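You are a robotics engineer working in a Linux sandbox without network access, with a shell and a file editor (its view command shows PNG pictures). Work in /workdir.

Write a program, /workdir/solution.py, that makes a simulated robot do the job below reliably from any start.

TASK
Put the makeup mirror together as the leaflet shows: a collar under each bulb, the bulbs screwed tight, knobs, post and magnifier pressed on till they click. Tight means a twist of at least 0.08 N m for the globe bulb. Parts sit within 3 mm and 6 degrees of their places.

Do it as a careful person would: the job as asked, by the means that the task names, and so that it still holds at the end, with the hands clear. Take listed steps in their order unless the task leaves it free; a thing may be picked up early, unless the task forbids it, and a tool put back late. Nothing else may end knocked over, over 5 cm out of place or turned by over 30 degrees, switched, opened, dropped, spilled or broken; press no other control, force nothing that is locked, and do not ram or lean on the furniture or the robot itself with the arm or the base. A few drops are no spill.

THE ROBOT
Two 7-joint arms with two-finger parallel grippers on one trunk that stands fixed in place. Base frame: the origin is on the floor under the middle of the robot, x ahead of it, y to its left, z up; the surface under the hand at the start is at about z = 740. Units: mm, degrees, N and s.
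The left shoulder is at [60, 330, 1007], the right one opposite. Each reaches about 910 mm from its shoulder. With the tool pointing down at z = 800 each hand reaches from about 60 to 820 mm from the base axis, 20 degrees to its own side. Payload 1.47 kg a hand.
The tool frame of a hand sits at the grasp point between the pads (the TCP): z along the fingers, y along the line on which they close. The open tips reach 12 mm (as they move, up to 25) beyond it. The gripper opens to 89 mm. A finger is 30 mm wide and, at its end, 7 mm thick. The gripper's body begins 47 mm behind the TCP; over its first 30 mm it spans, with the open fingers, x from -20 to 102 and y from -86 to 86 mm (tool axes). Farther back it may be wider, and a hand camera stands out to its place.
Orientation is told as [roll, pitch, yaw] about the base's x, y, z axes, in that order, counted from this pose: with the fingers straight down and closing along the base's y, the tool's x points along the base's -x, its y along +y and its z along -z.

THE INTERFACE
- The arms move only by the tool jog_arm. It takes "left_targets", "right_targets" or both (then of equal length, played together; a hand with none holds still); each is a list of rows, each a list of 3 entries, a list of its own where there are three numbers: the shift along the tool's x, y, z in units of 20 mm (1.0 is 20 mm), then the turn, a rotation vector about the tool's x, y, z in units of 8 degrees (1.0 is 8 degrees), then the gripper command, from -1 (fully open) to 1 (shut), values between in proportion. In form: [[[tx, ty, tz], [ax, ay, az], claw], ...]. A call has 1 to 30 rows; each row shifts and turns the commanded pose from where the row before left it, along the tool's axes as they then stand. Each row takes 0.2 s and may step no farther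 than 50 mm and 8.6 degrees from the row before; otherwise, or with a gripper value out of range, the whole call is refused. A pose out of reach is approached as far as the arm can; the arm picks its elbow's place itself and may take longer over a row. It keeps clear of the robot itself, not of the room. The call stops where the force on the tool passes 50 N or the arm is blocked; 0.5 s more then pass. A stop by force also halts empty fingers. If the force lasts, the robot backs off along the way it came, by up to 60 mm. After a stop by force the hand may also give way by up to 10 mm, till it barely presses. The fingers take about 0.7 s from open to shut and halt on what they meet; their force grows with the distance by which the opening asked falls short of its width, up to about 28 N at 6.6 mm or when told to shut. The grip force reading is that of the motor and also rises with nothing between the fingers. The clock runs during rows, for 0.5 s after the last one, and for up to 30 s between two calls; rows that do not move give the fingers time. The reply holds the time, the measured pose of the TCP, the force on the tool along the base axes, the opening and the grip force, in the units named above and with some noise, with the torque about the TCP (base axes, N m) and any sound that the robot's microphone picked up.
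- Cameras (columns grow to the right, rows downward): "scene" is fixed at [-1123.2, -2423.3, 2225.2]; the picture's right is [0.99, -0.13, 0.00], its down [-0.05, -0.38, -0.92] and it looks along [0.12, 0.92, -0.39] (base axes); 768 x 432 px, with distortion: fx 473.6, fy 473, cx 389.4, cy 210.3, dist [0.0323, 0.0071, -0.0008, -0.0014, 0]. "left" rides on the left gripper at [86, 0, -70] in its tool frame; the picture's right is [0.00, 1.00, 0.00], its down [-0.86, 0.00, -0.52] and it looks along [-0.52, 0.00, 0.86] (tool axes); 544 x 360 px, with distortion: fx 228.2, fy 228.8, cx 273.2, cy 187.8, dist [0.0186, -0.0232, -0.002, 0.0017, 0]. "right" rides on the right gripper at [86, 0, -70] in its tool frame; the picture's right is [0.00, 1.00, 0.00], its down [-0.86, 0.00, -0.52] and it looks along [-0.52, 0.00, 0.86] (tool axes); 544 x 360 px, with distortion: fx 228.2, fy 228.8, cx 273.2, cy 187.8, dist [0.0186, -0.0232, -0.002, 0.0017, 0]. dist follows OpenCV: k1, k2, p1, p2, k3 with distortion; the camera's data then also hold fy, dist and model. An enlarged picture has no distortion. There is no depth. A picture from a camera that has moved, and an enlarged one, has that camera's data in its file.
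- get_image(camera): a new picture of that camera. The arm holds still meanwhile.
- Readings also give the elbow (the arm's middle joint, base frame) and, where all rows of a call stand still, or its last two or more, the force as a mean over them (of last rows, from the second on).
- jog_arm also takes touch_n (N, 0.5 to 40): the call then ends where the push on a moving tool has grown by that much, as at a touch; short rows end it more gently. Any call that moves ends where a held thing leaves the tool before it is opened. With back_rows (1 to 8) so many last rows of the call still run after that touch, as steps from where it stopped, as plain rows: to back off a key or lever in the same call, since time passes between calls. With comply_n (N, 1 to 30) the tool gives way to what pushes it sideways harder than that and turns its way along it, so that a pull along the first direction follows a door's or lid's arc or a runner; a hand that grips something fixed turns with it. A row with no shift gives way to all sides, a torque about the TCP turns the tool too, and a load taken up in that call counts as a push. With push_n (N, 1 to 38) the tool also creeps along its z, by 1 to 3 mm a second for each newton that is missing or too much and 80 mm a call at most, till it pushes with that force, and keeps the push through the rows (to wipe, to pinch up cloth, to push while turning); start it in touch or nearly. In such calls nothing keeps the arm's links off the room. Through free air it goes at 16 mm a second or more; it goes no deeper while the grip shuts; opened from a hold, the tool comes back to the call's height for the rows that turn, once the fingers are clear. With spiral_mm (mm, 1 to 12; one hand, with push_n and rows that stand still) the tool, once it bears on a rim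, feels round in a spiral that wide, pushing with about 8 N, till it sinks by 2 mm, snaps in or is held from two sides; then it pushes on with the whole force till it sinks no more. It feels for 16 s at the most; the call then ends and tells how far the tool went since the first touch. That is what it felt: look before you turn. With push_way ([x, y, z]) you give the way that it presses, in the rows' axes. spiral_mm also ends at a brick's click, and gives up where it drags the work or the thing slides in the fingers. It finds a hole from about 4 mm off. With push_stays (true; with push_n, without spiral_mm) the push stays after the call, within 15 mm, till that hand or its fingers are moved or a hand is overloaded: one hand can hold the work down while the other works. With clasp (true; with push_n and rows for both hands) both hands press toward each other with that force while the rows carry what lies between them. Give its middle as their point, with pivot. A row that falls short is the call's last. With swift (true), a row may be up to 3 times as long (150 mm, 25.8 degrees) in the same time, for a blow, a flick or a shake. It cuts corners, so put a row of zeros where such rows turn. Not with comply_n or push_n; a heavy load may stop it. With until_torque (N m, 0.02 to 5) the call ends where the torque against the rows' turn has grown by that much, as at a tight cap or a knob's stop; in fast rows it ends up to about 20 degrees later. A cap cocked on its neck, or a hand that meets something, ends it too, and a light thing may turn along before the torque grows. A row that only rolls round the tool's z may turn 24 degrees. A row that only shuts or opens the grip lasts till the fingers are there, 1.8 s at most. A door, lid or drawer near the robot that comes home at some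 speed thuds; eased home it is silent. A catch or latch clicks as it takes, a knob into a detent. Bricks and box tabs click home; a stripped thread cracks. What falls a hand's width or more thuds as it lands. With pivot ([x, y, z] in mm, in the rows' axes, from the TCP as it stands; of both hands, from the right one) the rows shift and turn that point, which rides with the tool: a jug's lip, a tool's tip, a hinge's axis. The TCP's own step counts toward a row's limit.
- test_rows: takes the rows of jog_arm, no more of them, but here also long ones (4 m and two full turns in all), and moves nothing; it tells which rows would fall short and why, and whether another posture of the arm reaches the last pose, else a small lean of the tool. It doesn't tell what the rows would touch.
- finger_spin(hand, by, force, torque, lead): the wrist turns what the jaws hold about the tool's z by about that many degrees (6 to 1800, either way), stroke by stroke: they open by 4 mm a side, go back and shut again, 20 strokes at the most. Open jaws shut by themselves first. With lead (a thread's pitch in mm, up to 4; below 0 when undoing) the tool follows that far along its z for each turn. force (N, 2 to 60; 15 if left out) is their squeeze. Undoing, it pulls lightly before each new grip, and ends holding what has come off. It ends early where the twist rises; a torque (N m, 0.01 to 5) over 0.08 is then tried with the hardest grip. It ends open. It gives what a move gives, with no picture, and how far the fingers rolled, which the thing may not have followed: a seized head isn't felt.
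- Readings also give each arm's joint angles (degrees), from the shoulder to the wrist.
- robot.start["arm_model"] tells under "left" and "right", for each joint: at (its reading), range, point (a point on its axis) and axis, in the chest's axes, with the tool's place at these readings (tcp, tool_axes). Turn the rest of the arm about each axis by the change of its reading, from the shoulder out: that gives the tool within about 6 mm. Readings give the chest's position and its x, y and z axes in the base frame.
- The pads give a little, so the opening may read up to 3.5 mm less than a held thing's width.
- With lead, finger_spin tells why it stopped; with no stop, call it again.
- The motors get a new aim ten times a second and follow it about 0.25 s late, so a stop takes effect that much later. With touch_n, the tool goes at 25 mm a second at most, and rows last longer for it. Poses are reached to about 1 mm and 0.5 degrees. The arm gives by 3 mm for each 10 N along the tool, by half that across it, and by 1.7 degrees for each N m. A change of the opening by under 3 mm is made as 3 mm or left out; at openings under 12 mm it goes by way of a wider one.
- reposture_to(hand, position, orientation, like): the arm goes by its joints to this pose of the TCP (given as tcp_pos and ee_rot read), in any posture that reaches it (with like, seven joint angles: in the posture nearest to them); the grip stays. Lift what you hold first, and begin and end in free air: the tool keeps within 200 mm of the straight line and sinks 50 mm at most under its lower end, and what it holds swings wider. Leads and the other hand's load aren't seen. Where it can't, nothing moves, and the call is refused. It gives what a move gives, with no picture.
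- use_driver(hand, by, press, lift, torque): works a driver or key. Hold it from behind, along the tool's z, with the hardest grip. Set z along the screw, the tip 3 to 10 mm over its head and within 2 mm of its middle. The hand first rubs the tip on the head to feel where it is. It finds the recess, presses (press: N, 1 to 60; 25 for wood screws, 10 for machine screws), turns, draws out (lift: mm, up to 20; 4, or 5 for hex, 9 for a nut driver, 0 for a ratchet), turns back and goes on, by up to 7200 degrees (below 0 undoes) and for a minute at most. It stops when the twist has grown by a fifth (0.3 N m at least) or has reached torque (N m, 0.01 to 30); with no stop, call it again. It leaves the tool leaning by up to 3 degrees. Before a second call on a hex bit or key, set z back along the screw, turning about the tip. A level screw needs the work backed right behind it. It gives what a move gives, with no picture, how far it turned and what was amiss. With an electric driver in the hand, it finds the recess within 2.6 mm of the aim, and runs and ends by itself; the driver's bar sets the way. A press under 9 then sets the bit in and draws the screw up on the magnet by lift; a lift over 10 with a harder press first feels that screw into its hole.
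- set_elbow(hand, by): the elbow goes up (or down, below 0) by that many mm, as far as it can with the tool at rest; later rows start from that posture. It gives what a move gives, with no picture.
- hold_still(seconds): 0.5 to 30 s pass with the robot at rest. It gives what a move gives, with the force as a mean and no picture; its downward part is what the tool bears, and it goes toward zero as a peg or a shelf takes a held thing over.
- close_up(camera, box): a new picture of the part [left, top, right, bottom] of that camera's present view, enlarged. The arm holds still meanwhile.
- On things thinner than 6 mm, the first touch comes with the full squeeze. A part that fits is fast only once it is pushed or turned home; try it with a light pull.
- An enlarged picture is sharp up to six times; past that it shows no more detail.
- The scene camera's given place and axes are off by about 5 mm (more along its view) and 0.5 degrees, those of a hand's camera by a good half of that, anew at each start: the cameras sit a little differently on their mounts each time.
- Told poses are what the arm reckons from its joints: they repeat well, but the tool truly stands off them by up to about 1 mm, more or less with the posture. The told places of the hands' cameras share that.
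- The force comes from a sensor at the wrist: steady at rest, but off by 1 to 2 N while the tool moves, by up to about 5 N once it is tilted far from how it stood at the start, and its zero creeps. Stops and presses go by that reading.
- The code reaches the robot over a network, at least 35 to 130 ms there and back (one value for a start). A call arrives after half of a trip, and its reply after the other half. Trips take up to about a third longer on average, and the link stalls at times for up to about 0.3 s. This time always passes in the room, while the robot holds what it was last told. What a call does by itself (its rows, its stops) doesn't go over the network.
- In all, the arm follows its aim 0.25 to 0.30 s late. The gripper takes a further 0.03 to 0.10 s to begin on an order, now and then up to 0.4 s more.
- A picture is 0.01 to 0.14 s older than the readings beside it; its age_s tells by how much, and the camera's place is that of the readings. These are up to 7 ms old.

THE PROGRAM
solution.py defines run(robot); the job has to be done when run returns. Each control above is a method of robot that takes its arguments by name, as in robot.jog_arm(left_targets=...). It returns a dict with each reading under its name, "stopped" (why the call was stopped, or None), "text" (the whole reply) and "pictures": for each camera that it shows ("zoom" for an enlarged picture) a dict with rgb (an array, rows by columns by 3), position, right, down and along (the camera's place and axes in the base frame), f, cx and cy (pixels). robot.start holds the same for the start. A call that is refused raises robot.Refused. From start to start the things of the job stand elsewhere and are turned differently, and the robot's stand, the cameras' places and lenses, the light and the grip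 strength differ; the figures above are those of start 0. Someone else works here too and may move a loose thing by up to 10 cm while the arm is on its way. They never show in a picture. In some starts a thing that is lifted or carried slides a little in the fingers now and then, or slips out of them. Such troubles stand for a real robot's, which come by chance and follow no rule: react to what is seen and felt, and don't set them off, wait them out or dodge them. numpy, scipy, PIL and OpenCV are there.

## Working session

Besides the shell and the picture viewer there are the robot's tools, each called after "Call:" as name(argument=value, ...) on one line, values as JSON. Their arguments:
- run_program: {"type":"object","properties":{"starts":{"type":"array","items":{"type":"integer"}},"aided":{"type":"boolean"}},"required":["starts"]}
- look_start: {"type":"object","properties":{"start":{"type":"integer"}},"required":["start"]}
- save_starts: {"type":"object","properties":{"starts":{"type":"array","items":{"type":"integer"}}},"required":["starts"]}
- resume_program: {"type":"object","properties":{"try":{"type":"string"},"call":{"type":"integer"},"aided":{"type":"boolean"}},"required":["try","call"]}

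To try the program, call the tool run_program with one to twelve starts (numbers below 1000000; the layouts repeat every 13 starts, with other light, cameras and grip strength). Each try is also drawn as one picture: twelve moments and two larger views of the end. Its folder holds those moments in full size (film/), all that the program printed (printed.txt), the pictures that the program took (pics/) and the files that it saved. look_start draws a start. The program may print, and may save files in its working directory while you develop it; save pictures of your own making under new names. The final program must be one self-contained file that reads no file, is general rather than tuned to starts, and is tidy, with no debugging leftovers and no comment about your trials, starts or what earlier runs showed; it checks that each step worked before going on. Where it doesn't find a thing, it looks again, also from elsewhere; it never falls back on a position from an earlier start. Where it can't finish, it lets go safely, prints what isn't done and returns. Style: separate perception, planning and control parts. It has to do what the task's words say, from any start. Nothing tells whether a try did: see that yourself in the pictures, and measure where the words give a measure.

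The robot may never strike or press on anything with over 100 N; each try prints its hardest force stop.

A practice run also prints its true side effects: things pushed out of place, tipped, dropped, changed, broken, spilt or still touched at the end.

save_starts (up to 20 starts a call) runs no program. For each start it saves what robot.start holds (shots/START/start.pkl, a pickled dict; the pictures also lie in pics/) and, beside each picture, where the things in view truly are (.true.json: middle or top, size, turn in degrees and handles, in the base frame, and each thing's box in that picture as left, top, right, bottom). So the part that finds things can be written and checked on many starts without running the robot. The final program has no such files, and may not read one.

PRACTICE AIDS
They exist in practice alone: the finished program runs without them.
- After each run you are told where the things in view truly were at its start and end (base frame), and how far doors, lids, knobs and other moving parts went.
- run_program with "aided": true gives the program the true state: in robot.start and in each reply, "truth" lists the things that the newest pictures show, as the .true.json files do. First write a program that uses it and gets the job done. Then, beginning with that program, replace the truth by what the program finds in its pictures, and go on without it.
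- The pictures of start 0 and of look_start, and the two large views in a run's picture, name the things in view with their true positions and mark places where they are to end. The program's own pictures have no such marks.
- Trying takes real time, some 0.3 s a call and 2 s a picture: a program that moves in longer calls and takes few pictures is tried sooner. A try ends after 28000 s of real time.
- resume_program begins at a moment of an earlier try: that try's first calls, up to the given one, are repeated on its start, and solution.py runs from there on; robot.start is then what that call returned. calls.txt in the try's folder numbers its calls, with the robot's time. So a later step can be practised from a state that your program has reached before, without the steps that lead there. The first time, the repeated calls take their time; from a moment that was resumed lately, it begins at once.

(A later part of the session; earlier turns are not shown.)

Call:
run_program(starts=[39,40,41,43,44,45,46,47,48,49,50,51])

```text
start 39: the program did not end by itself; ended at 263 s after 164 calls; force stops 0; side effects: none; picture: runs/014_start39/film.png
truly, at the start (base frame, mm): makeup mirror middle [681.0, -81.0, 769.0], turned -98.0 degrees; bulb collar middle [635.0, -285.0, 755.0], turned -98.0 degrees; bulb collar middle [609.0, -453.0, 755.0], turned 5.0 degrees; bulb collar middle [702.0, -295.0, 755.0], turned -98.0 degrees; bulb collar middle [678.0, -418.0, 755.0], turned -138.0 degrees; bulb collar middle [769.0, -304.0, 755.0], turned -98.0 degrees; bulb collar middle [773.0, -389.0, 755.0], turned 114.0 degrees; globe bulb middle [651.0, 310.0, 769.0], turned 122.0 degrees; globe bulb middle [726.0, 160.0, 784.0], turned -98.0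 degrees; globe bulb middle [800.0, 149.0, 784.0], turned -98.0 degrees; globe bulb middle [511.0, 225.0, 757.0], turned 180.0 degrees; globe bulb middle [596.0, 314.0, 769.0], turned -47.0 degrees; globe bulb middle [868.0, 221.0, 769.0], turned 144.0 degrees; control knob middle [506.0, -400.0, 757.0], turned -89.0 degrees; control knob middle [742.0, -479.0, 757.0], turned -31.0 degrees; magnifier post middle [563.0, -277.0, 770.0], turned -98.0 degrees
truly, at the end (base frame, mm): makeup mirror middle [681.0, -81.0, 769.0], turned -98.0 degrees; bulb collar middle [570.0, -358.0, 755.0], turned -98.0 degrees; bulb collar middle [609.0, -453.0, 755.0], turned 5.0 degrees; bulb collar middle [769.0, -304.0, 755.0], turned -98.0 degrees; bulb collar middle [773.0, -389.0, 755.0], turned 114.0 degrees; globe bulb middle [651.0, 310.0, 769.0], turned 122.0 degrees; globe bulb middle [726.0, 160.0, 784.0], turned -98.0 degrees; globe bulb middle [800.0, 149.0, 784.0], turned -98.0 degrees; globe bulb middle [511.0, 225.0, 757.0], turned 180.0 degrees; globe bulb middle [596.0, 314.0, 769.0], turned -47.0 degrees; globe bulb middle [868.0, 221.0, 769.0], turned 144.0 degrees; control knob middle [742.0, -479.0, 757.0], turned -31.0 degrees; magnifier post middle [563.0, -277.0, 770.0], turned -98.0 degrees; magnifier middle [497.0, -325.0, 759.0], turned 153.0 degrees
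collar: the fingers did not take it properly

start 40: the program ran to its end; ended at 1964 s after 980 calls; force stops 1, the hardest at 52 N; side effects: none; picture: runs/014_start40/film.png
truly, at the start (base frame, mm): makeup mirror middle [537.0, 32.0, 768.0], turned 166.0 degrees; bulb collar middle [593.0, -172.0, 755.0], turned 14.0 degrees; bulb collar middle [591.0, -229.0, 755.0], turned -163.0 degrees; bulb collar middle [683.0, -198.0, 755.0], turned -88.0 degrees; bulb collar middle [686.0, -266.0, 755.0], turned -88.0 degrees; bulb collar middle [751.0, -195.0, 755.0], turned -88.0 degrees; bulb collar middle [768.0, -237.0, 755.0], turned 116.0 degrees; globe bulb middle [445.0, 248.0, 760.0], turned 1.0 degrees; globe bulb middle [626.0, 254.0, 784.0], turned -88.0 degrees; globe bulb middle [701.0, 256.0, 784.0], turned -88.0 degrees; globe bulb middle [363.0, 358.0, 760.0], turned -82.0 degrees; globe bulb middle [551.0, 448.0, 757.0], turned 138.0 degrees; globe bulb middle [648.0, 375.0, 769.0], turned -55.0 degrees; control knob middle [536.0, -346.0, 757.0], turned 99.0 degrees; control knob middle [715.0, -453.0, 748.0], turned 1.0 degrees; magnifier post middle [543.0, -205.0, 770.0], turned -88.0 degrees
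truly, at the end (base frame, mm): makeup mirror middle [537.0, 34.0, 768.0], turned 165.0 degrees; bulb collar middle [401.0, -16.0, 779.0], turned -145.0 degrees; bulb collar middle [422.0, 64.0, 779.0], turned 47.0 degrees; bulb collar middle [442.0, 143.0, 779.0], turned -94.0 degrees; globe bulb middle [400.0, -16.0, 803.0], turned 0.0 degrees; globe bulb middle [653.0, 3.0, 806.0], turned 17.0 degrees; globe bulb middle [674.0, 83.0, 807.0], turned 167.0 degrees; globe bulb middle [421.0, 64.0, 803.0], turned 153.0 degrees; globe bulb middle [632.0, -76.0, 806.0], turned 132.0 degrees; globe bulb middle [442.0, 143.0, 804.0], turned 113.0 degrees; control knob middle [503.0, 148.0, 782.0], turned 62.0 degrees; magnifier middle [561.0, 126.0, 801.0], turned -75.0 degrees
collar: the collar does not stand in its seat
The mirror is put together.

start 41: the program ran to its end; ended at 1928 s after 1078 calls; force stops 0; side effects: none; picture: runs/014_start41/film.png
truly, at the start (base frame, mm): makeup mirror middle [658.0, 0.0, 769.0], turned -87.0 degrees; bulb collar middle [626.0, -213.0, 755.0], turned -170.0 degrees; bulb collar middle [714.0, -464.0, 746.0], turned -115.0 degrees; bulb collar middle [710.0, -169.0, 755.0], turned -85.0 degrees; bulb collar middle [836.0, -434.0, 746.0], turned -57.0 degrees; bulb collar middle [788.0, -202.0, 755.0], turned -87.0 degrees; bulb collar middle [792.0, -269.0, 755.0], turned -87.0 degrees; globe bulb middle [489.0, 202.0, 769.0], turned 79.0 degrees; globe bulb middle [508.0, 383.0, 769.0], turned 146.0 degrees; globe bulb middle [767.0, 396.0, 769.0], turned 132.0 degrees; globe bulb middle [446.0, 118.0, 757.0], turned -123.0 degrees; globe bulb middle [519.0, 313.0, 769.0], turned 9.0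 degrees; globe bulb middle [589.0, 388.0, 769.0], turned 28.0 degrees; control knob middle [636.0, -467.0, 748.0], turned -161.0 degrees; control knob middle [720.0, -330.0, 757.0], turned 59.0 degrees; magnifier post middle [581.0, -215.0, 770.0], turned -87.0 degrees
truly, at the end (base frame, mm): makeup mirror middle [658.0, 1.0, 769.0], turned -87.0 degrees; bulb collar middle [665.0, -118.0, 781.0], turned -115.0 degrees; bulb collar middle [583.0, -123.0, 781.0], turned 45.0 degrees; bulb collar middle [570.0, 116.0, 781.0], turned 4.0 degrees; globe bulb middle [734.0, 125.0, 806.0], turned 114.0 degrees; globe bulb middle [570.0, 116.0, 806.0], turned 72.0 degrees; globe bulb middle [665.0, -119.0, 806.0], turned -93.0 degrees; globe bulb middle [747.0, -115.0, 806.0], turned 147.0 degrees; globe bulb middle [583.0, -123.0, 806.0], turned 25.0 degrees; globe bulb middle [652.0, 121.0, 806.0], turned -169.0 degrees; control knob middle [560.0, -66.0, 783.0], turned -85.0 degrees; control knob middle [553.0, 57.0, 783.0], turned 57.0 degrees; magnifier middle [562.0, -4.0, 802.0], turned 138.0 degrees
bulb: the seat cannot be made out
bulb: the mirror is not where it was
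bulb: there is no free way
The mirror is put together.

start 43: the program ran to its end; ended at 1250 s after 682 calls; force stops 0; side effects: none; picture: runs/014_start43/film.png
truly, at the start (base frame, mm): makeup mirror middle [668.0, -15.0, 769.0], turned -95.0 degrees; bulb collar middle [632.0, -220.0, 755.0], turned -95.0 degrees; bulb collar middle [599.0, -337.0, 755.0], turned 156.0 degrees; bulb collar middle [692.0, -194.0, 755.0], turned 155.0 degrees; bulb collar middle [671.0, -402.0, 755.0], turned -130.0 degrees; bulb collar middle [750.0, -248.0, 755.0], turned -150.0 degrees; bulb collar middle [751.0, -398.0, 755.0], turned -19.0 degrees; globe bulb middle [567.0, 253.0, 769.0], turned -90.0 degrees; globe bulb middle [606.0, 367.0, 769.0], turned -157.0 degrees; globe bulb middle [776.0, 221.0, 784.0], turned -31.0 degrees; globe bulb middle [500.0, 190.0, 760.0], turned -109.0 degrees; globe bulb middle [708.0, 303.0, 784.0], turned -95.0 degrees; globe bulb middle [766.0, 368.0, 769.0], turned 53.0 degrees; control knob middle [532.0, -458.0, 748.0], turned 169.0 degrees; control knob middle [723.0, -326.0, 757.0], turned 170.0 degrees; magnifier post middle [584.0, -246.0, 758.0], turned -50.0 degrees
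truly, at the end (base frame, mm): makeup mirror middle [668.0, -15.0, 769.0], turned -95.0 degrees; bulb collar middle [576.0, -127.0, 781.0], turned 70.0 degrees; bulb collar middle [680.0, 104.0, 781.0], turned -39.0 degrees; bulb collar middle [598.0, 112.0, 781.0], turned 95.0 degrees; bulb collar middle [739.0, -142.0, 781.0], turned -72.0 degrees; bulb collar middle [761.0, 96.0, 781.0], turned -1.0 degrees; bulb collar middle [658.0, -135.0, 781.0], turned -168.0 degrees; globe bulb middle [567.0, 253.0, 769.0], turned -90.0 degrees; globe bulb middle [606.0, 367.0, 769.0], turned -157.0 degrees; globe bulb middle [776.0, 221.0, 784.0], turned -31.0 degrees; globe bulb middle [500.0, 190.0, 760.0], turned -109.0 degrees; globe bulb middle [708.0, 303.0, 784.0], turned -95.0 degrees; globe bulb middle [766.0, 368.0, 769.0], turned 53.0 degrees; control knob middle [573.0, 56.0, 783.0], turned 79.0 degrees; control knob middle [561.0, -67.0, 783.0], turned 134.0 degrees; magnifier post middle [584.0, -246.0, 758.0], turned -50.0 degrees
collar: the mirror is not where it was
collar: no way was found to get at it
collar: no way was found to get at it
post: no way was found to get at it
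post: none was found
post: no way was found to get at it
DEV STOP

start 44: the program did not end by itself; ended at 242 s after 141 calls; force stops 0; side effects: none; picture: runs/014_start44/film.png
truly, at the start (base frame, mm): makeup mirror middle [584.0, -46.0, 768.0], turned -9.0 degrees; bulb collar middle [605.0, -255.0, 755.0], turned -94.0 degrees; bulb collar middle [532.0, -402.0, 755.0], turned -85.0 degrees; bulb collar middle [654.0, -233.0, 755.0], turned -25.0 degrees; bulb collar middle [702.0, -304.0, 755.0], turned -145.0 degrees; bulb collar middle [740.0, -264.0, 755.0], turned -94.0 degrees; bulb collar middle [760.0, -333.0, 755.0], turned 169.0 degrees; globe bulb middle [586.0, 200.0, 784.0], turned -94.0 degrees; globe bulb middle [535.0, 336.0, 769.0], turned 10.0 degrees; globe bulb middle [803.0, 255.0, 766.0], turned -36.0 degrees; globe bulb middle [510.0, 212.0, 769.0], turned 68.0 degrees; globe bulb middle [625.0, 338.0, 769.0], turned -42.0 degrees; globe bulb middle [753.0, 388.0, 757.0], turned 101.0 degrees; control knob middle [457.0, -390.0, 757.0], turned -143.0 degrees; control knob middle [720.0, -402.0, 757.0], turned 67.0 degrees; magnifier post middle [533.0, -252.0, 770.0], turned -94.0 degrees
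truly, at the end (base frame, mm): makeup mirror middle [584.0, -46.0, 768.0], turned -9.0 degrees; bulb collar middle [689.0, -146.0, 781.0], turned 4.0 degrees; bulb collar middle [654.0, -233.0, 755.0], turned -25.0 degrees; bulb collar middle [702.0, -66.0, 782.0], turned 50.0 degrees; bulb collar middle [740.0, -264.0, 755.0], turned -94.0 degrees; bulb collar middle [760.0, -333.0, 755.0], turned 169.0 degrees; globe bulb middle [586.0, 200.0, 784.0], turned -94.0 degrees; globe bulb middle [535.0, 336.0, 769.0], turned 10.0 degrees; globe bulb middle [803.0, 255.0, 766.0], turned -36.0 degrees; globe bulb middle [510.0, 212.0, 769.0], turned 68.0 degrees; globe bulb middle [625.0, 338.0, 769.0], turned -42.0 degrees; globe bulb middle [753.0, 388.0, 757.0], turned 101.0 degrees; control knob middle [457.0, -390.0, 757.0], turned -143.0 degrees; control knob middle [720.0, -402.0, 757.0], turned 67.0 degrees; magnifier middle [445.0, -329.0, 756.0], turned 83.0 degrees; fitting board middle [640.0, -49.0, 754.0], turned -94.0 degrees

start 45: the program ran to its end; ended at 1269 s after 703 calls; force stops 0; side effects: none; picture: runs/014_start45/film.png
truly, at the start (base frame, mm): makeup mirror middle [688.0, -35.0, 769.0], turned -92.0 degrees; bulb collar middle [657.0, -237.0, 755.0], turned 86.0 degrees; bulb collar middle [622.0, -416.0, 755.0], turned -161.0 degrees; bulb collar middle [731.0, -244.0, 755.0], turned -92.0 degrees; bulb collar middle [734.0, -485.0, 746.0], turned 58.0 degrees; bulb collar middle [772.0, -247.0, 755.0], turned 71.0 degrees; bulb collar middle [737.0, -376.0, 755.0], turned -25.0 degrees; globe bulb middle [540.0, 299.0, 769.0], turned 86.0 degrees; globe bulb middle [827.0, 331.0, 769.0], turned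 -72.0 degrees; globe bulb middle [864.0, 291.0, 769.0], turned 7.0 degrees; globe bulb middle [451.0, 222.0, 760.0], turned -10.0 degrees; globe bulb middle [746.0, 395.0, 757.0], turned 134.0 degrees; globe bulb middle [590.0, 367.0, 761.0], turned 14.0 degrees; control knob middle [596.0, -360.0, 757.0], turned -85.0 degrees; control knob middle [795.0, -462.0, 748.0], turned 9.0 degrees; magnifier post middle [591.0, -241.0, 770.0], turned -92.0 degrees
truly, at the end (base frame, mm): makeup mirror middle [687.0, -35.0, 769.0], turned -92.0 degrees; bulb collar middle [601.0, -152.0, 781.0], turned -156.0 degrees; bulb collar middle [765.0, -158.0, 781.0], turned -100.0 degrees; bulb collar middle [683.0, -155.0, 781.0], turned 149.0 degrees; globe bulb middle [765.0, -158.0, 814.0], turned 107.0 degrees; globe bulb middle [826.0, 331.0, 769.0], turned -72.0 degrees; globe bulb middle [773.0, 82.0, 806.0], turned 53.0 degrees; globe bulb middle [746.0, 395.0, 757.0], turned 134.0 degrees; globe bulb middle [590.0, 367.0, 761.0], turned 14.0 degrees; magnifier middle [591.0, -32.0, 802.0], turned -11.0 degrees; makeup mirror leaflet middle [954.0, -59.0, 873.0], turned -92.0 degrees; fitting board middle [693.0, -35.0, 754.0], turned -92.0 degrees; green pajama shorts middle [962.0, -462.0, 783.0], its own corners (two of the hem, then the upper outer ends) [[911.0, -446.0, 745.0], [910.0, -559.0, 745.0], [1023.0, -580.0, 745.0], [1045.0, -446.0, 760.0]], the middle of its top edge [980.0, -535.0, 746.0], 15% lying open; laundry basket middle [963.0, -465.0, 795.0], turned -92.0 degrees
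collar: the mirror is not where it was
collar: the fingers did not take it properly
bulb: the mirror is not where it was
bulb: the mirror is not where it was
DEV STOP

start 46: the program ran to its end; ended at 1246 s after 665 calls; force stops 0; side effects: none; picture: runs/014_start46/film.png
truly, at the start (base frame, mm): makeup mirror middle [566.0, 106.0, 768.0], turned -6.0 degrees; bulb collar middle [623.0, -185.0, 755.0], turned -93.0 degrees; bulb collar middle [637.0, -226.0, 755.0], turned -79.0 degrees; bulb collar middle [691.0, -189.0, 755.0], turned -93.0 degrees; bulb collar middle [710.0, -258.0, 755.0], turned -95.0 degrees; bulb collar middle [735.0, -191.0, 755.0], turned -43.0 degrees; bulb collar middle [772.0, -335.0, 755.0], turned 81.0 degrees; globe bulb middle [602.0, 270.0, 784.0], turned -93.0 degrees; globe bulb middle [619.0, 402.0, 769.0], turned -5.0 degrees; globe bulb middle [843.0, 353.0, 766.0], turned 22.0 degrees; globe bulb middle [493.0, 423.0, 757.0], turned 12.0 degrees; globe bulb middle [737.0, 420.0, 760.0], turned 135.0 degrees; globe bulb middle [694.0, 401.0, 769.0], turned -140.0 degrees; control knob middle [482.0, -322.0, 757.0], turned -78.0 degrees; control knob middle [687.0, -443.0, 748.0], turned 146.0 degrees; magnifier post middle [551.0, -182.0, 770.0], turned -93.0 degrees
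truly, at the end (base frame, mm): makeup mirror middle [566.0, 106.0, 768.0], turned -6.0 degrees; bulb collar middle [438.0, 38.0, 779.0], turned -19.0 degrees; bulb collar middle [456.0, 200.0, 779.0], turned -123.0 degrees; bulb collar middle [447.0, 119.0, 779.0], turned 35.0 degrees; globe bulb middle [677.0, 12.0, 806.0], turned 56.0 degrees; globe bulb middle [619.0, 402.0, 769.0], turned -5.0 degrees; globe bulb middle [843.0, 353.0, 766.0], turned 22.0 degrees; globe bulb middle [685.0, 94.0, 806.0], turned -177.0 degrees; globe bulb middle [737.0, 420.0, 760.0], turned 135.0 degrees; globe bulb middle [694.0, 401.0, 769.0], turned -140.0 degrees; magnifier middle [556.0, 11.0, 801.0], turned 132.0 degrees; fitting board middle [657.0, 22.0, 754.0], turned -93.0 degrees
collar: the seat cannot be made out
collar: the seat cannot be made out
bulb: something is in the way
DEV STOP

start 47: the program did not end by itself; ended at 73 s after 64 calls; force stops 0; side effects: none; picture: runs/014_start47/film.png
truly, at the start (base frame, mm): makeup mirror middle [646.0, -90.0, 769.0], turned -93.0 degrees; bulb collar middle [608.0, -267.0, 755.0], turned 123.0 degrees; bulb collar middle [585.0, -382.0, 755.0], turned 77.0 degrees; bulb collar middle [685.0, -301.0, 755.0], turned -93.0 degrees; bulb collar middle [674.0, -522.0, 746.0], turned 56.0 degrees; bulb collar middle [753.0, -305.0, 755.0], turned -93.0 degrees; bulb collar middle [681.0, -344.0, 755.0], turned -176.0 degrees; globe bulb middle [467.0, 28.0, 760.0], turned -71.0 degrees; globe bulb middle [669.0, 154.0, 784.0], turned -93.0 degrees; globe bulb middle [791.0, 164.0, 771.0], turned -21.0 degrees; globe bulb middle [542.0, 290.0, 769.0], turned 131.0 degrees; globe bulb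 middle [795.0, 252.0, 769.0], turned -153.0 degrees; globe bulb middle [704.0, 292.0, 769.0], turned 161.0 degrees; control knob middle [618.0, -523.0, 748.0], turned 63.0 degrees; control knob middle [718.0, -405.0, 757.0], turned -115.0 degrees; magnifier post middle [545.0, -295.0, 770.0], turned -93.0 degrees
truly, at the end (base frame, mm): makeup mirror middle [646.0, -90.0, 769.0], turned -93.0 degrees; bulb collar middle [608.0, -267.0, 755.0], turned 123.0 degrees; bulb collar middle [585.0, -382.0, 755.0], turned 77.0 degrees; bulb collar middle [685.0, -301.0, 755.0], turned -93.0 degrees; bulb collar middle [674.0, -522.0, 746.0], turned 56.0 degrees; bulb collar middle [753.0, -305.0, 755.0], turned -93.0 degrees; bulb collar middle [681.0, -344.0, 755.0], turned -176.0 degrees; globe bulb middle [467.0, 28.0, 760.0], turned -71.0 degrees; globe bulb middle [669.0, 154.0, 784.0], turned -93.0 degrees; globe bulb middle [791.0, 164.0, 771.0], turned -21.0 degrees; globe bulb middle [542.0, 290.0, 769.0], turned 131.0 degrees; globe bulb middle [795.0, 252.0, 769.0], turned -153.0 degrees; globe bulb middle [704.0, 292.0, 769.0], turned 161.0 degrees; control knob middle [618.0, -523.0, 748.0], turned 63.0 degrees; control knob middle [718.0, -405.0, 757.0], turned -115.0 degrees; magnifier post middle [545.0, -295.0, 770.0], turned -93.0 degrees

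start 48: the program ran to its end; ended at 1014 s after 539 calls; force stops 0; side effects: none; picture: runs/014_start48/film.png
truly, at the start (base frame, mm): makeup mirror middle [648.0, -112.0, 769.0], turned -96.0 degrees; bulb collar middle [609.0, -317.0, 755.0], turned -96.0 degrees; bulb collar middle [630.0, -387.0, 755.0], turned 70.0 degrees; bulb collar middle [678.0, -328.0, 755.0], turned -10.0 degrees; bulb collar middle [662.0, -557.0, 746.0], turned 100.0 degrees; bulb collar middle [744.0, -332.0, 755.0], turned -96.0 degrees; bulb collar middle [744.0, -431.0, 755.0], turned 102.0 degrees; globe bulb middle [412.0, 90.0, 760.0], turned 14.0 degrees; globe bulb middle [828.0, 199.0, 769.0], turned 31.0 degrees; globe bulb middle [803.0, 62.0, 769.0], turned -64.0 degrees; globe bulb middle [471.0, 6.0, 760.0], turned 19.0 degrees; globe bulb middle [766.0, 251.0, 769.0], turned -42.0 degrees; globe bulb middle [715.0, 287.0, 760.0], turned 7.0 degrees; control knob middle [578.0, -470.0, 757.0], turned 101.0 degrees; control knob middle [691.0, -410.0, 757.0], turned 80.0 degrees; magnifier post middle [533.0, -271.0, 758.0], turned -3.0 degrees
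truly, at the end (base frame, mm): makeup mirror middle [648.0, -112.0, 769.0], turned -96.0 degrees; bulb collar middle [717.0, -240.0, 781.0], turned 52.0 degrees; bulb collar middle [581.0, 16.0, 781.0], turned -65.0 degrees; bulb collar middle [743.0, -1.0, 781.0], turned 4.0 degrees; bulb collar middle [635.0, -232.0, 781.0], turned 100.0 degrees; bulb collar middle [662.0, 8.0, 781.0], turned -67.0 degrees; bulb collar middle [554.0, -222.0, 781.0], turned 12.0 degrees; globe bulb middle [412.0, 90.0, 760.0], turned 14.0 degrees; globe bulb middle [803.0, 62.0, 769.0], turned -64.0 degrees; globe bulb middle [471.0, 6.0, 760.0], turned 19.0 degrees; globe bulb middle [766.0, 251.0, 769.0], turned -42.0 degrees; globe bulb middle [715.0, 287.0, 760.0], turned 7.0 degrees; control knob middle [540.0, -162.0, 783.0], turned 41.0 degrees; control knob middle [554.0, -39.0, 783.0], turned 96.0 degrees; magnifier post middle [533.0, -271.0, 758.0], turned -3.0 degrees; magnifier middle [470.0, -385.0, 759.0], turned 150.0 degrees
collar: the fingers did not take it properly
post: no way was found to get at it
post: no way was found to get at it
post: no way was found to get at it
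post: no way was found to get at it
post: no way was found to get at it
DEV STOP

start 49: the program ran to its end; ended at 1260 s after 699 calls; force stops 0; side effects: none; picture: runs/014_start49/film.png
truly, at the start (base frame, mm): makeup mirror middle [671.0, 115.0, 769.0], turned -84.0 degrees; bulb collar middle [677.0, -93.0, 755.0], turned -84.0 degrees; bulb collar middle [625.0, -328.0, 746.0], turned 178.0 degrees; bulb collar middle [725.0, -94.0, 755.0], turned -179.0 degrees; bulb collar middle [801.0, -176.0, 755.0], turned 7.0 degrees; bulb collar middle [792.0, -74.0, 755.0], turned -3.0 degrees; bulb collar middle [765.0, -249.0, 755.0], turned 18.0 degrees; globe bulb middle [487.0, 446.0, 769.0], turned -23.0 degrees; globe bulb middle [779.0, 393.0, 768.0], turned -111.0 degrees; globe bulb middle [616.0, 590.0, 757.0], turned -5.0 degrees; globe bulb middle [463.0, 295.0, 760.0], turned 30.0 degrees; globe bulb middle [628.0, 494.0, 769.0], turned -16.0 degrees; globe bulb middle [564.0, 553.0, 757.0], turned 89.0 degrees; control knob middle [682.0, -266.0, 757.0], turned 6.0 degrees; control knob middle [853.0, -132.0, 757.0], turned -100.0 degrees; magnifier post middle [605.0, -103.0, 770.0], turned -84.0 degrees
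truly, at the end (base frame, mm): makeup mirror middle [670.0, 116.0, 769.0], turned -84.0 degrees; bulb collar middle [765.0, 6.0, 781.0], turned -99.0 degrees; bulb collar middle [684.0, -3.0, 781.0], turned -160.0 degrees; bulb collar middle [739.0, 244.0, 781.0], turned 165.0 degrees; bulb collar middle [658.0, 235.0, 781.0], turned 37.0 degrees; bulb collar middle [575.0, 226.0, 781.0], turned 13.0 degrees; bulb collar middle [602.0, -12.0, 781.0], turned 62.0 degrees; globe bulb middle [765.0, 6.0, 806.0], turned 178.0 degrees; globe bulb middle [779.0, 393.0, 768.0], turned -111.0 degrees; globe bulb middle [616.0, 590.0, 757.0], turned -5.0 degrees; globe bulb middle [463.0, 295.0, 760.0], turned 30.0 degrees; globe bulb middle [628.0, 494.0, 769.0], turned -16.0 degrees; globe bulb middle [564.0, 553.0, 757.0], turned 89.0 degrees; control knob middle [576.0, 43.0, 783.0], turned 18.0 degrees; control knob middle [562.0, 166.0, 783.0], turned -72.0 degrees; magnifier middle [575.0, 105.0, 802.0], turned 144.0 degrees
collar: the seat cannot be made out
collar: the collar does not stand in its seat
collar: the collar does not stand in its seat
bulb: the mirror is not where it was
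bulb: there is no free way
DEV STOP

start 50: the program did not end by itself; ended at 457 s after 251 calls; force stops 0; side effects: none; picture: runs/014_start50/film.png
truly, at the start (base frame, mm): makeup mirror middle [563.0, 51.0, 769.0], turned -103.0 degrees; bulb collar middle [614.0, -208.0, 755.0], turned -91.0 degrees; bulb collar middle [565.0, -464.0, 746.0], turned 47.0 degrees; bulb collar middle [682.0, -208.0, 755.0], turned -91.0 degrees; bulb collar middle [777.0, -314.0, 755.0], turned -82.0 degrees; bulb collar middle [750.0, -209.0, 755.0], turned -91.0 degrees; bulb collar middle [687.0, -253.0, 755.0], turned 3.0 degrees; globe bulb middle [473.0, 294.0, 769.0], turned 108.0 degrees; globe bulb middle [645.0, 245.0, 784.0], turned -91.0 degrees; globe bulb middle [738.0, 309.0, 799.0], turned 60.0 degrees; globe bulb middle [493.0, 347.0, 769.0], turned -33.0 degrees; globe bulb middle [679.0, 446.0, 757.0], turned -26.0 degrees; globe bulb middle [646.0, 414.0, 760.0], turned -51.0 degrees; control knob middle [535.0, -280.0, 757.0], turned 152.0 degrees; control knob middle [715.0, -386.0, 757.0], turned 131.0 degrees; magnifier post middle [554.0, -174.0, 758.0], turned 32.0 degrees
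truly, at the end (base frame, mm): makeup mirror middle [563.0, 51.0, 769.0], turned -103.0 degrees; bulb collar middle [671.0, 148.0, 781.0], turned -30.0 degrees; bulb collar middle [591.0, 168.0, 781.0], turned 107.0 degrees; bulb collar middle [511.0, 186.0, 781.0], turned 68.0 degrees; bulb collar middle [614.0, -85.0, 781.0], turned 77.0 degrees; globe bulb middle [473.0, 294.0, 769.0], turned 108.0 degrees; globe bulb middle [645.0, 245.0, 784.0], turned -91.0 degrees; globe bulb middle [738.0, 309.0, 799.0], turned 60.0 degrees; globe bulb middle [493.0, 347.0, 769.0], turned -33.0 degrees; globe bulb middle [679.0, 446.0, 757.0], turned -26.0 degrees; globe bulb middle [646.0, 414.0, 760.0], turned -51.0 degrees; control knob middle [715.0, -386.0, 757.0], turned 131.0 degrees; magnifier middle [398.0, -203.0, 750.0], turned 118.0 degrees; fitting board middle [638.0, 0.0, 754.0], turned -91.0 degrees; makeup mirror leaflet middle [899.0, -17.0, 873.0], turned -91.0 degrees

start 51: the program ran to its end; ended at 2200 s after 1120 calls; force stops 0; side effects: none; picture: runs/014_start51/film.png
truly, at the start (base frame, mm): makeup mirror middle [564.0, -179.0, 768.0], turned 171.0 degrees; bulb collar middle [597.0, -406.0, 755.0], turned -100.0 degrees; bulb collar middle [585.0, -473.0, 755.0], turned -100.0 degrees; bulb collar middle [649.0, -379.0, 755.0], turned 70.0 degrees; bulb collar middle [682.0, -667.0, 746.0], turned -51.0 degrees; bulb collar middle [731.0, -429.0, 755.0], turned -100.0 degrees; bulb collar middle [734.0, -586.0, 755.0], turned -174.0 degrees; globe bulb middle [550.0, 144.0, 769.0], turned -24.0 degrees; globe bulb middle [831.0, -16.0, 769.0], turned -83.0 degrees; globe bulb middle [775.0, 23.0, 784.0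], turned -100.0 degrees; globe bulb middle [621.0, 176.0, 769.0], turned -122.0 degrees; globe bulb middle [835.0, 113.0, 766.0], turned 112.0 degrees; globe bulb middle [744.0, 159.0, 769.0], turned 20.0 degrees; control knob middle [561.0, -511.0, 757.0], turned 180.0 degrees; control knob middle [752.0, -495.0, 757.0], turned 4.0 degrees; magnifier post middle [525.0, -395.0, 770.0], turned -100.0 degrees
truly, at the end (base frame, mm): makeup mirror middle [562.0, -177.0, 768.0], turned 170.0 degrees; bulb collar middle [680.0, -197.0, 781.0], turned -178.0 degrees; bulb collar middle [666.0, -278.0, 781.0], turned 64.0 degrees; bulb collar middle [694.0, -116.0, 781.0], turned -35.0 degrees; bulb collar middle [457.0, -76.0, 779.0], turned 144.0 degrees; bulb collar middle [444.0, -157.0, 779.0], turned 124.0 degrees; bulb collar middle [430.0, -237.0, 779.0], turned 66.0 degrees; globe bulb middle [457.0, -76.0, 803.0], turned 41.0 degrees; globe bulb middle [666.0, -278.0, 806.0], turned -155.0 degrees; globe bulb middle [694.0, -116.0, 806.0], turned -70.0 degrees; globe bulb middle [430.0, -237.0, 803.0], turned 34.0 degrees; globe bulb middle [680.0, -197.0, 806.0], turned 94.0 degrees; globe bulb middle [443.0, -157.0, 803.0], turned 11.0 degrees; control knob middle [640.0, -87.0, 783.0], turned -16.0 degrees; magnifier middle [578.0, -82.0, 801.0], turned 29.0 degrees
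collar: the seat cannot be made out
collar: the fingers did not take it properly
bulb: there is no free way
The mirror is put together.
```

```bash
cd /workdir; ls; ls runs | tail -20; wc -l dev/src/*; free -m; nproc
```

```text
dev
pics
runs
shots
solution.py
start0
012_start31
012_start33
012_start34
012_start35
012_start36
012_start37
012_start38
013_start3
014_start39
014_start40
014_start41
014_start43
014_start44
014_start45
014_start46
014_start47
014_start48
014_start49
014_start50
014_start51
   109 dev/src/00_head.py
     6 dev/src/01_dbg.py
   141 dev/src/10_shapes.py
    31 dev/src/12_hand.py
    82 dev/src/14_things.py
   264 dev/src/20_view.py
   138 dev/src/22_survey.py
   242 dev/src/24_scene.py
    65 dev/src/30_kinematics.py
    49 dev/src/32_space.py
   305 dev/src/34_planner.py
   210 dev/src/40_arm.py
   372 dev/src/42_job.py
  2014 total
               total        used        free      shared  buff/cache   available
Mem:            3984         324        3418          13         464        3659
Swap:              0           0           0
2
```

```bash
cd /workdir; for s in 39 44 47 50; do echo "=== $s"; ls runs/014_start$s; tail -5 runs/014_start$s/printed.txt | cut -c1-250; echo --; tail -8 runs/014_start$s/log.txt | cut -c1-200; tail -2 runs/014_start$s/calls.txt | cut -c1-200; done
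```

```text
=== 39
calls.txt
film
film.png
log.txt
mounts.pkl
pics
printed.txt
solution.py
survey1.pkl
survey2.pkl
collar: the fingers did not take it properly
--
[ 759]   travel left 0 [492.92 208.53 987.46] err 0.30 0.28
[ 766]   travel left 0 [342.92 208.53 987.46] err 0.44 0.89
[ 771] find_mirror 0.7136156 0.42 [680.66 -80.54 774.89]
[ 775] cand collar [ 570.  -357.5] 4 0.65 [ 569.03 -356.44  748.75] 0.01
[ 779] cand bulb [722.5 157.5] 6 0.59 [752.78 184.05 772.08] 60.89
[ 779] survey: mirror [680.66 -80.54 774.89] missing {}
[ 779] == call 163 collar [-120.  -82.    0.] bring
[ 782]  plan right 0.26 final [ 569.03 -356.44  755.25] 0.01 tilt 0.01 0.08 grip [ 0.   0.  20.4] open 50.00
163 245.3 s get_image
164 262.5 s reposture_to
=== 44
calls.txt
film
film.png
log.txt
mounts.pkl
pics
printed.txt
solution.py
survey1.pkl
--
[ 719]   travel right 0 [ 688.76 -147.14  856.45] err 0.17 2.87
[ 721]   grip collar 0.86 [0.47 0.08 0.2 ] 0.19 loose 0.86 [0.42 0.09 0.27] 0.19
[ 727]   sight 3 0.73 [0.42 0.47 0.19] [ 689.26 -146.77  774.74]
[ 740]   aim [0. 0. 0.] err [ 0.04 -0.27 -0.06]
[ 748]   felt 0.23 [-0.12  0.25  0.23]
[ 758]   sight 2 0.66 [-0.24 -0.25 -0.02] [ 689.02 -147.02  774.53]
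[ 760]   inspect collar 0.86 0.87 [-0.16  0.22 -0.11] 0.53
[ 760] == call 141 collar [-120.    0.    0.] bring
140 241.0 s close_up
141 241.8 s close_up
=== 47
calls.txt
film
film.png
log.txt
mounts.pkl
pics
printed.txt
solution.py
survey1.pkl
--
[ 258] cand bulb [712.5 290. ] 4 0.74 [677.54 305.41 768.97] 90.26
[ 259] cand bulb [802.5 160. ] 3 0.66 [763.71 176.85 768.97] 90.26
[ 262] cand bulb [795. 260.] 3 0.70 [789.9  222.64 768.97] 89.97
[ 265] cand bulb [465.  40.] 3 0.68 [477.    -0.46 759.99] 90.69
[ 271] cand knob [ 717.5 -405. ] 4 0.75 [ 717.52 -404.25  748.87] 0.00
[ 274] cand knob [ 617.5 -520. ] 3 0.60 [ 617.53 -522.14  739.99] 0.00
[ 274] survey: mirror [645.91 -90.26 773.96] missing {}
[ 274] == call 64 collar [-120.   82.    0.] bring
63 73.0 s hold_still
64 73.0 s close_up
=== 50
calls.txt
film
film.png
log.txt
mounts.pkl
pics
printed.txt
solution.py
survey1.pkl
--
[1511]   travel right 1 [508.58 190.98 859.78] err 0.46 0.74
[1512]   grip collar 0.84 [-0.11 -0.09  0.43] 0.12 loose 0.84 [-0.4  -0.09  0.74] 0.18
[1518]   sight 3 0.83 [ 0.08 -0.26 -0.33] [511.2 186.5 774.6]
[1529]   aim [0. 0. 0.] err [0.28 0.32 0.19]
[1536]   felt 0.19 [0.74 0.02 0.19]
[1547]   sight 3 0.79 [ 0.17 -0.13 -0.43] [511.36 186.37 774.51]
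[1549]   inspect collar 0.87 0.87 [-0.07  0.01 -0.32] 0.29
[1549] == call 251 knob [  62. -102.    0.] bring
250 455.6 s close_up
251 456.6 s close_up
```

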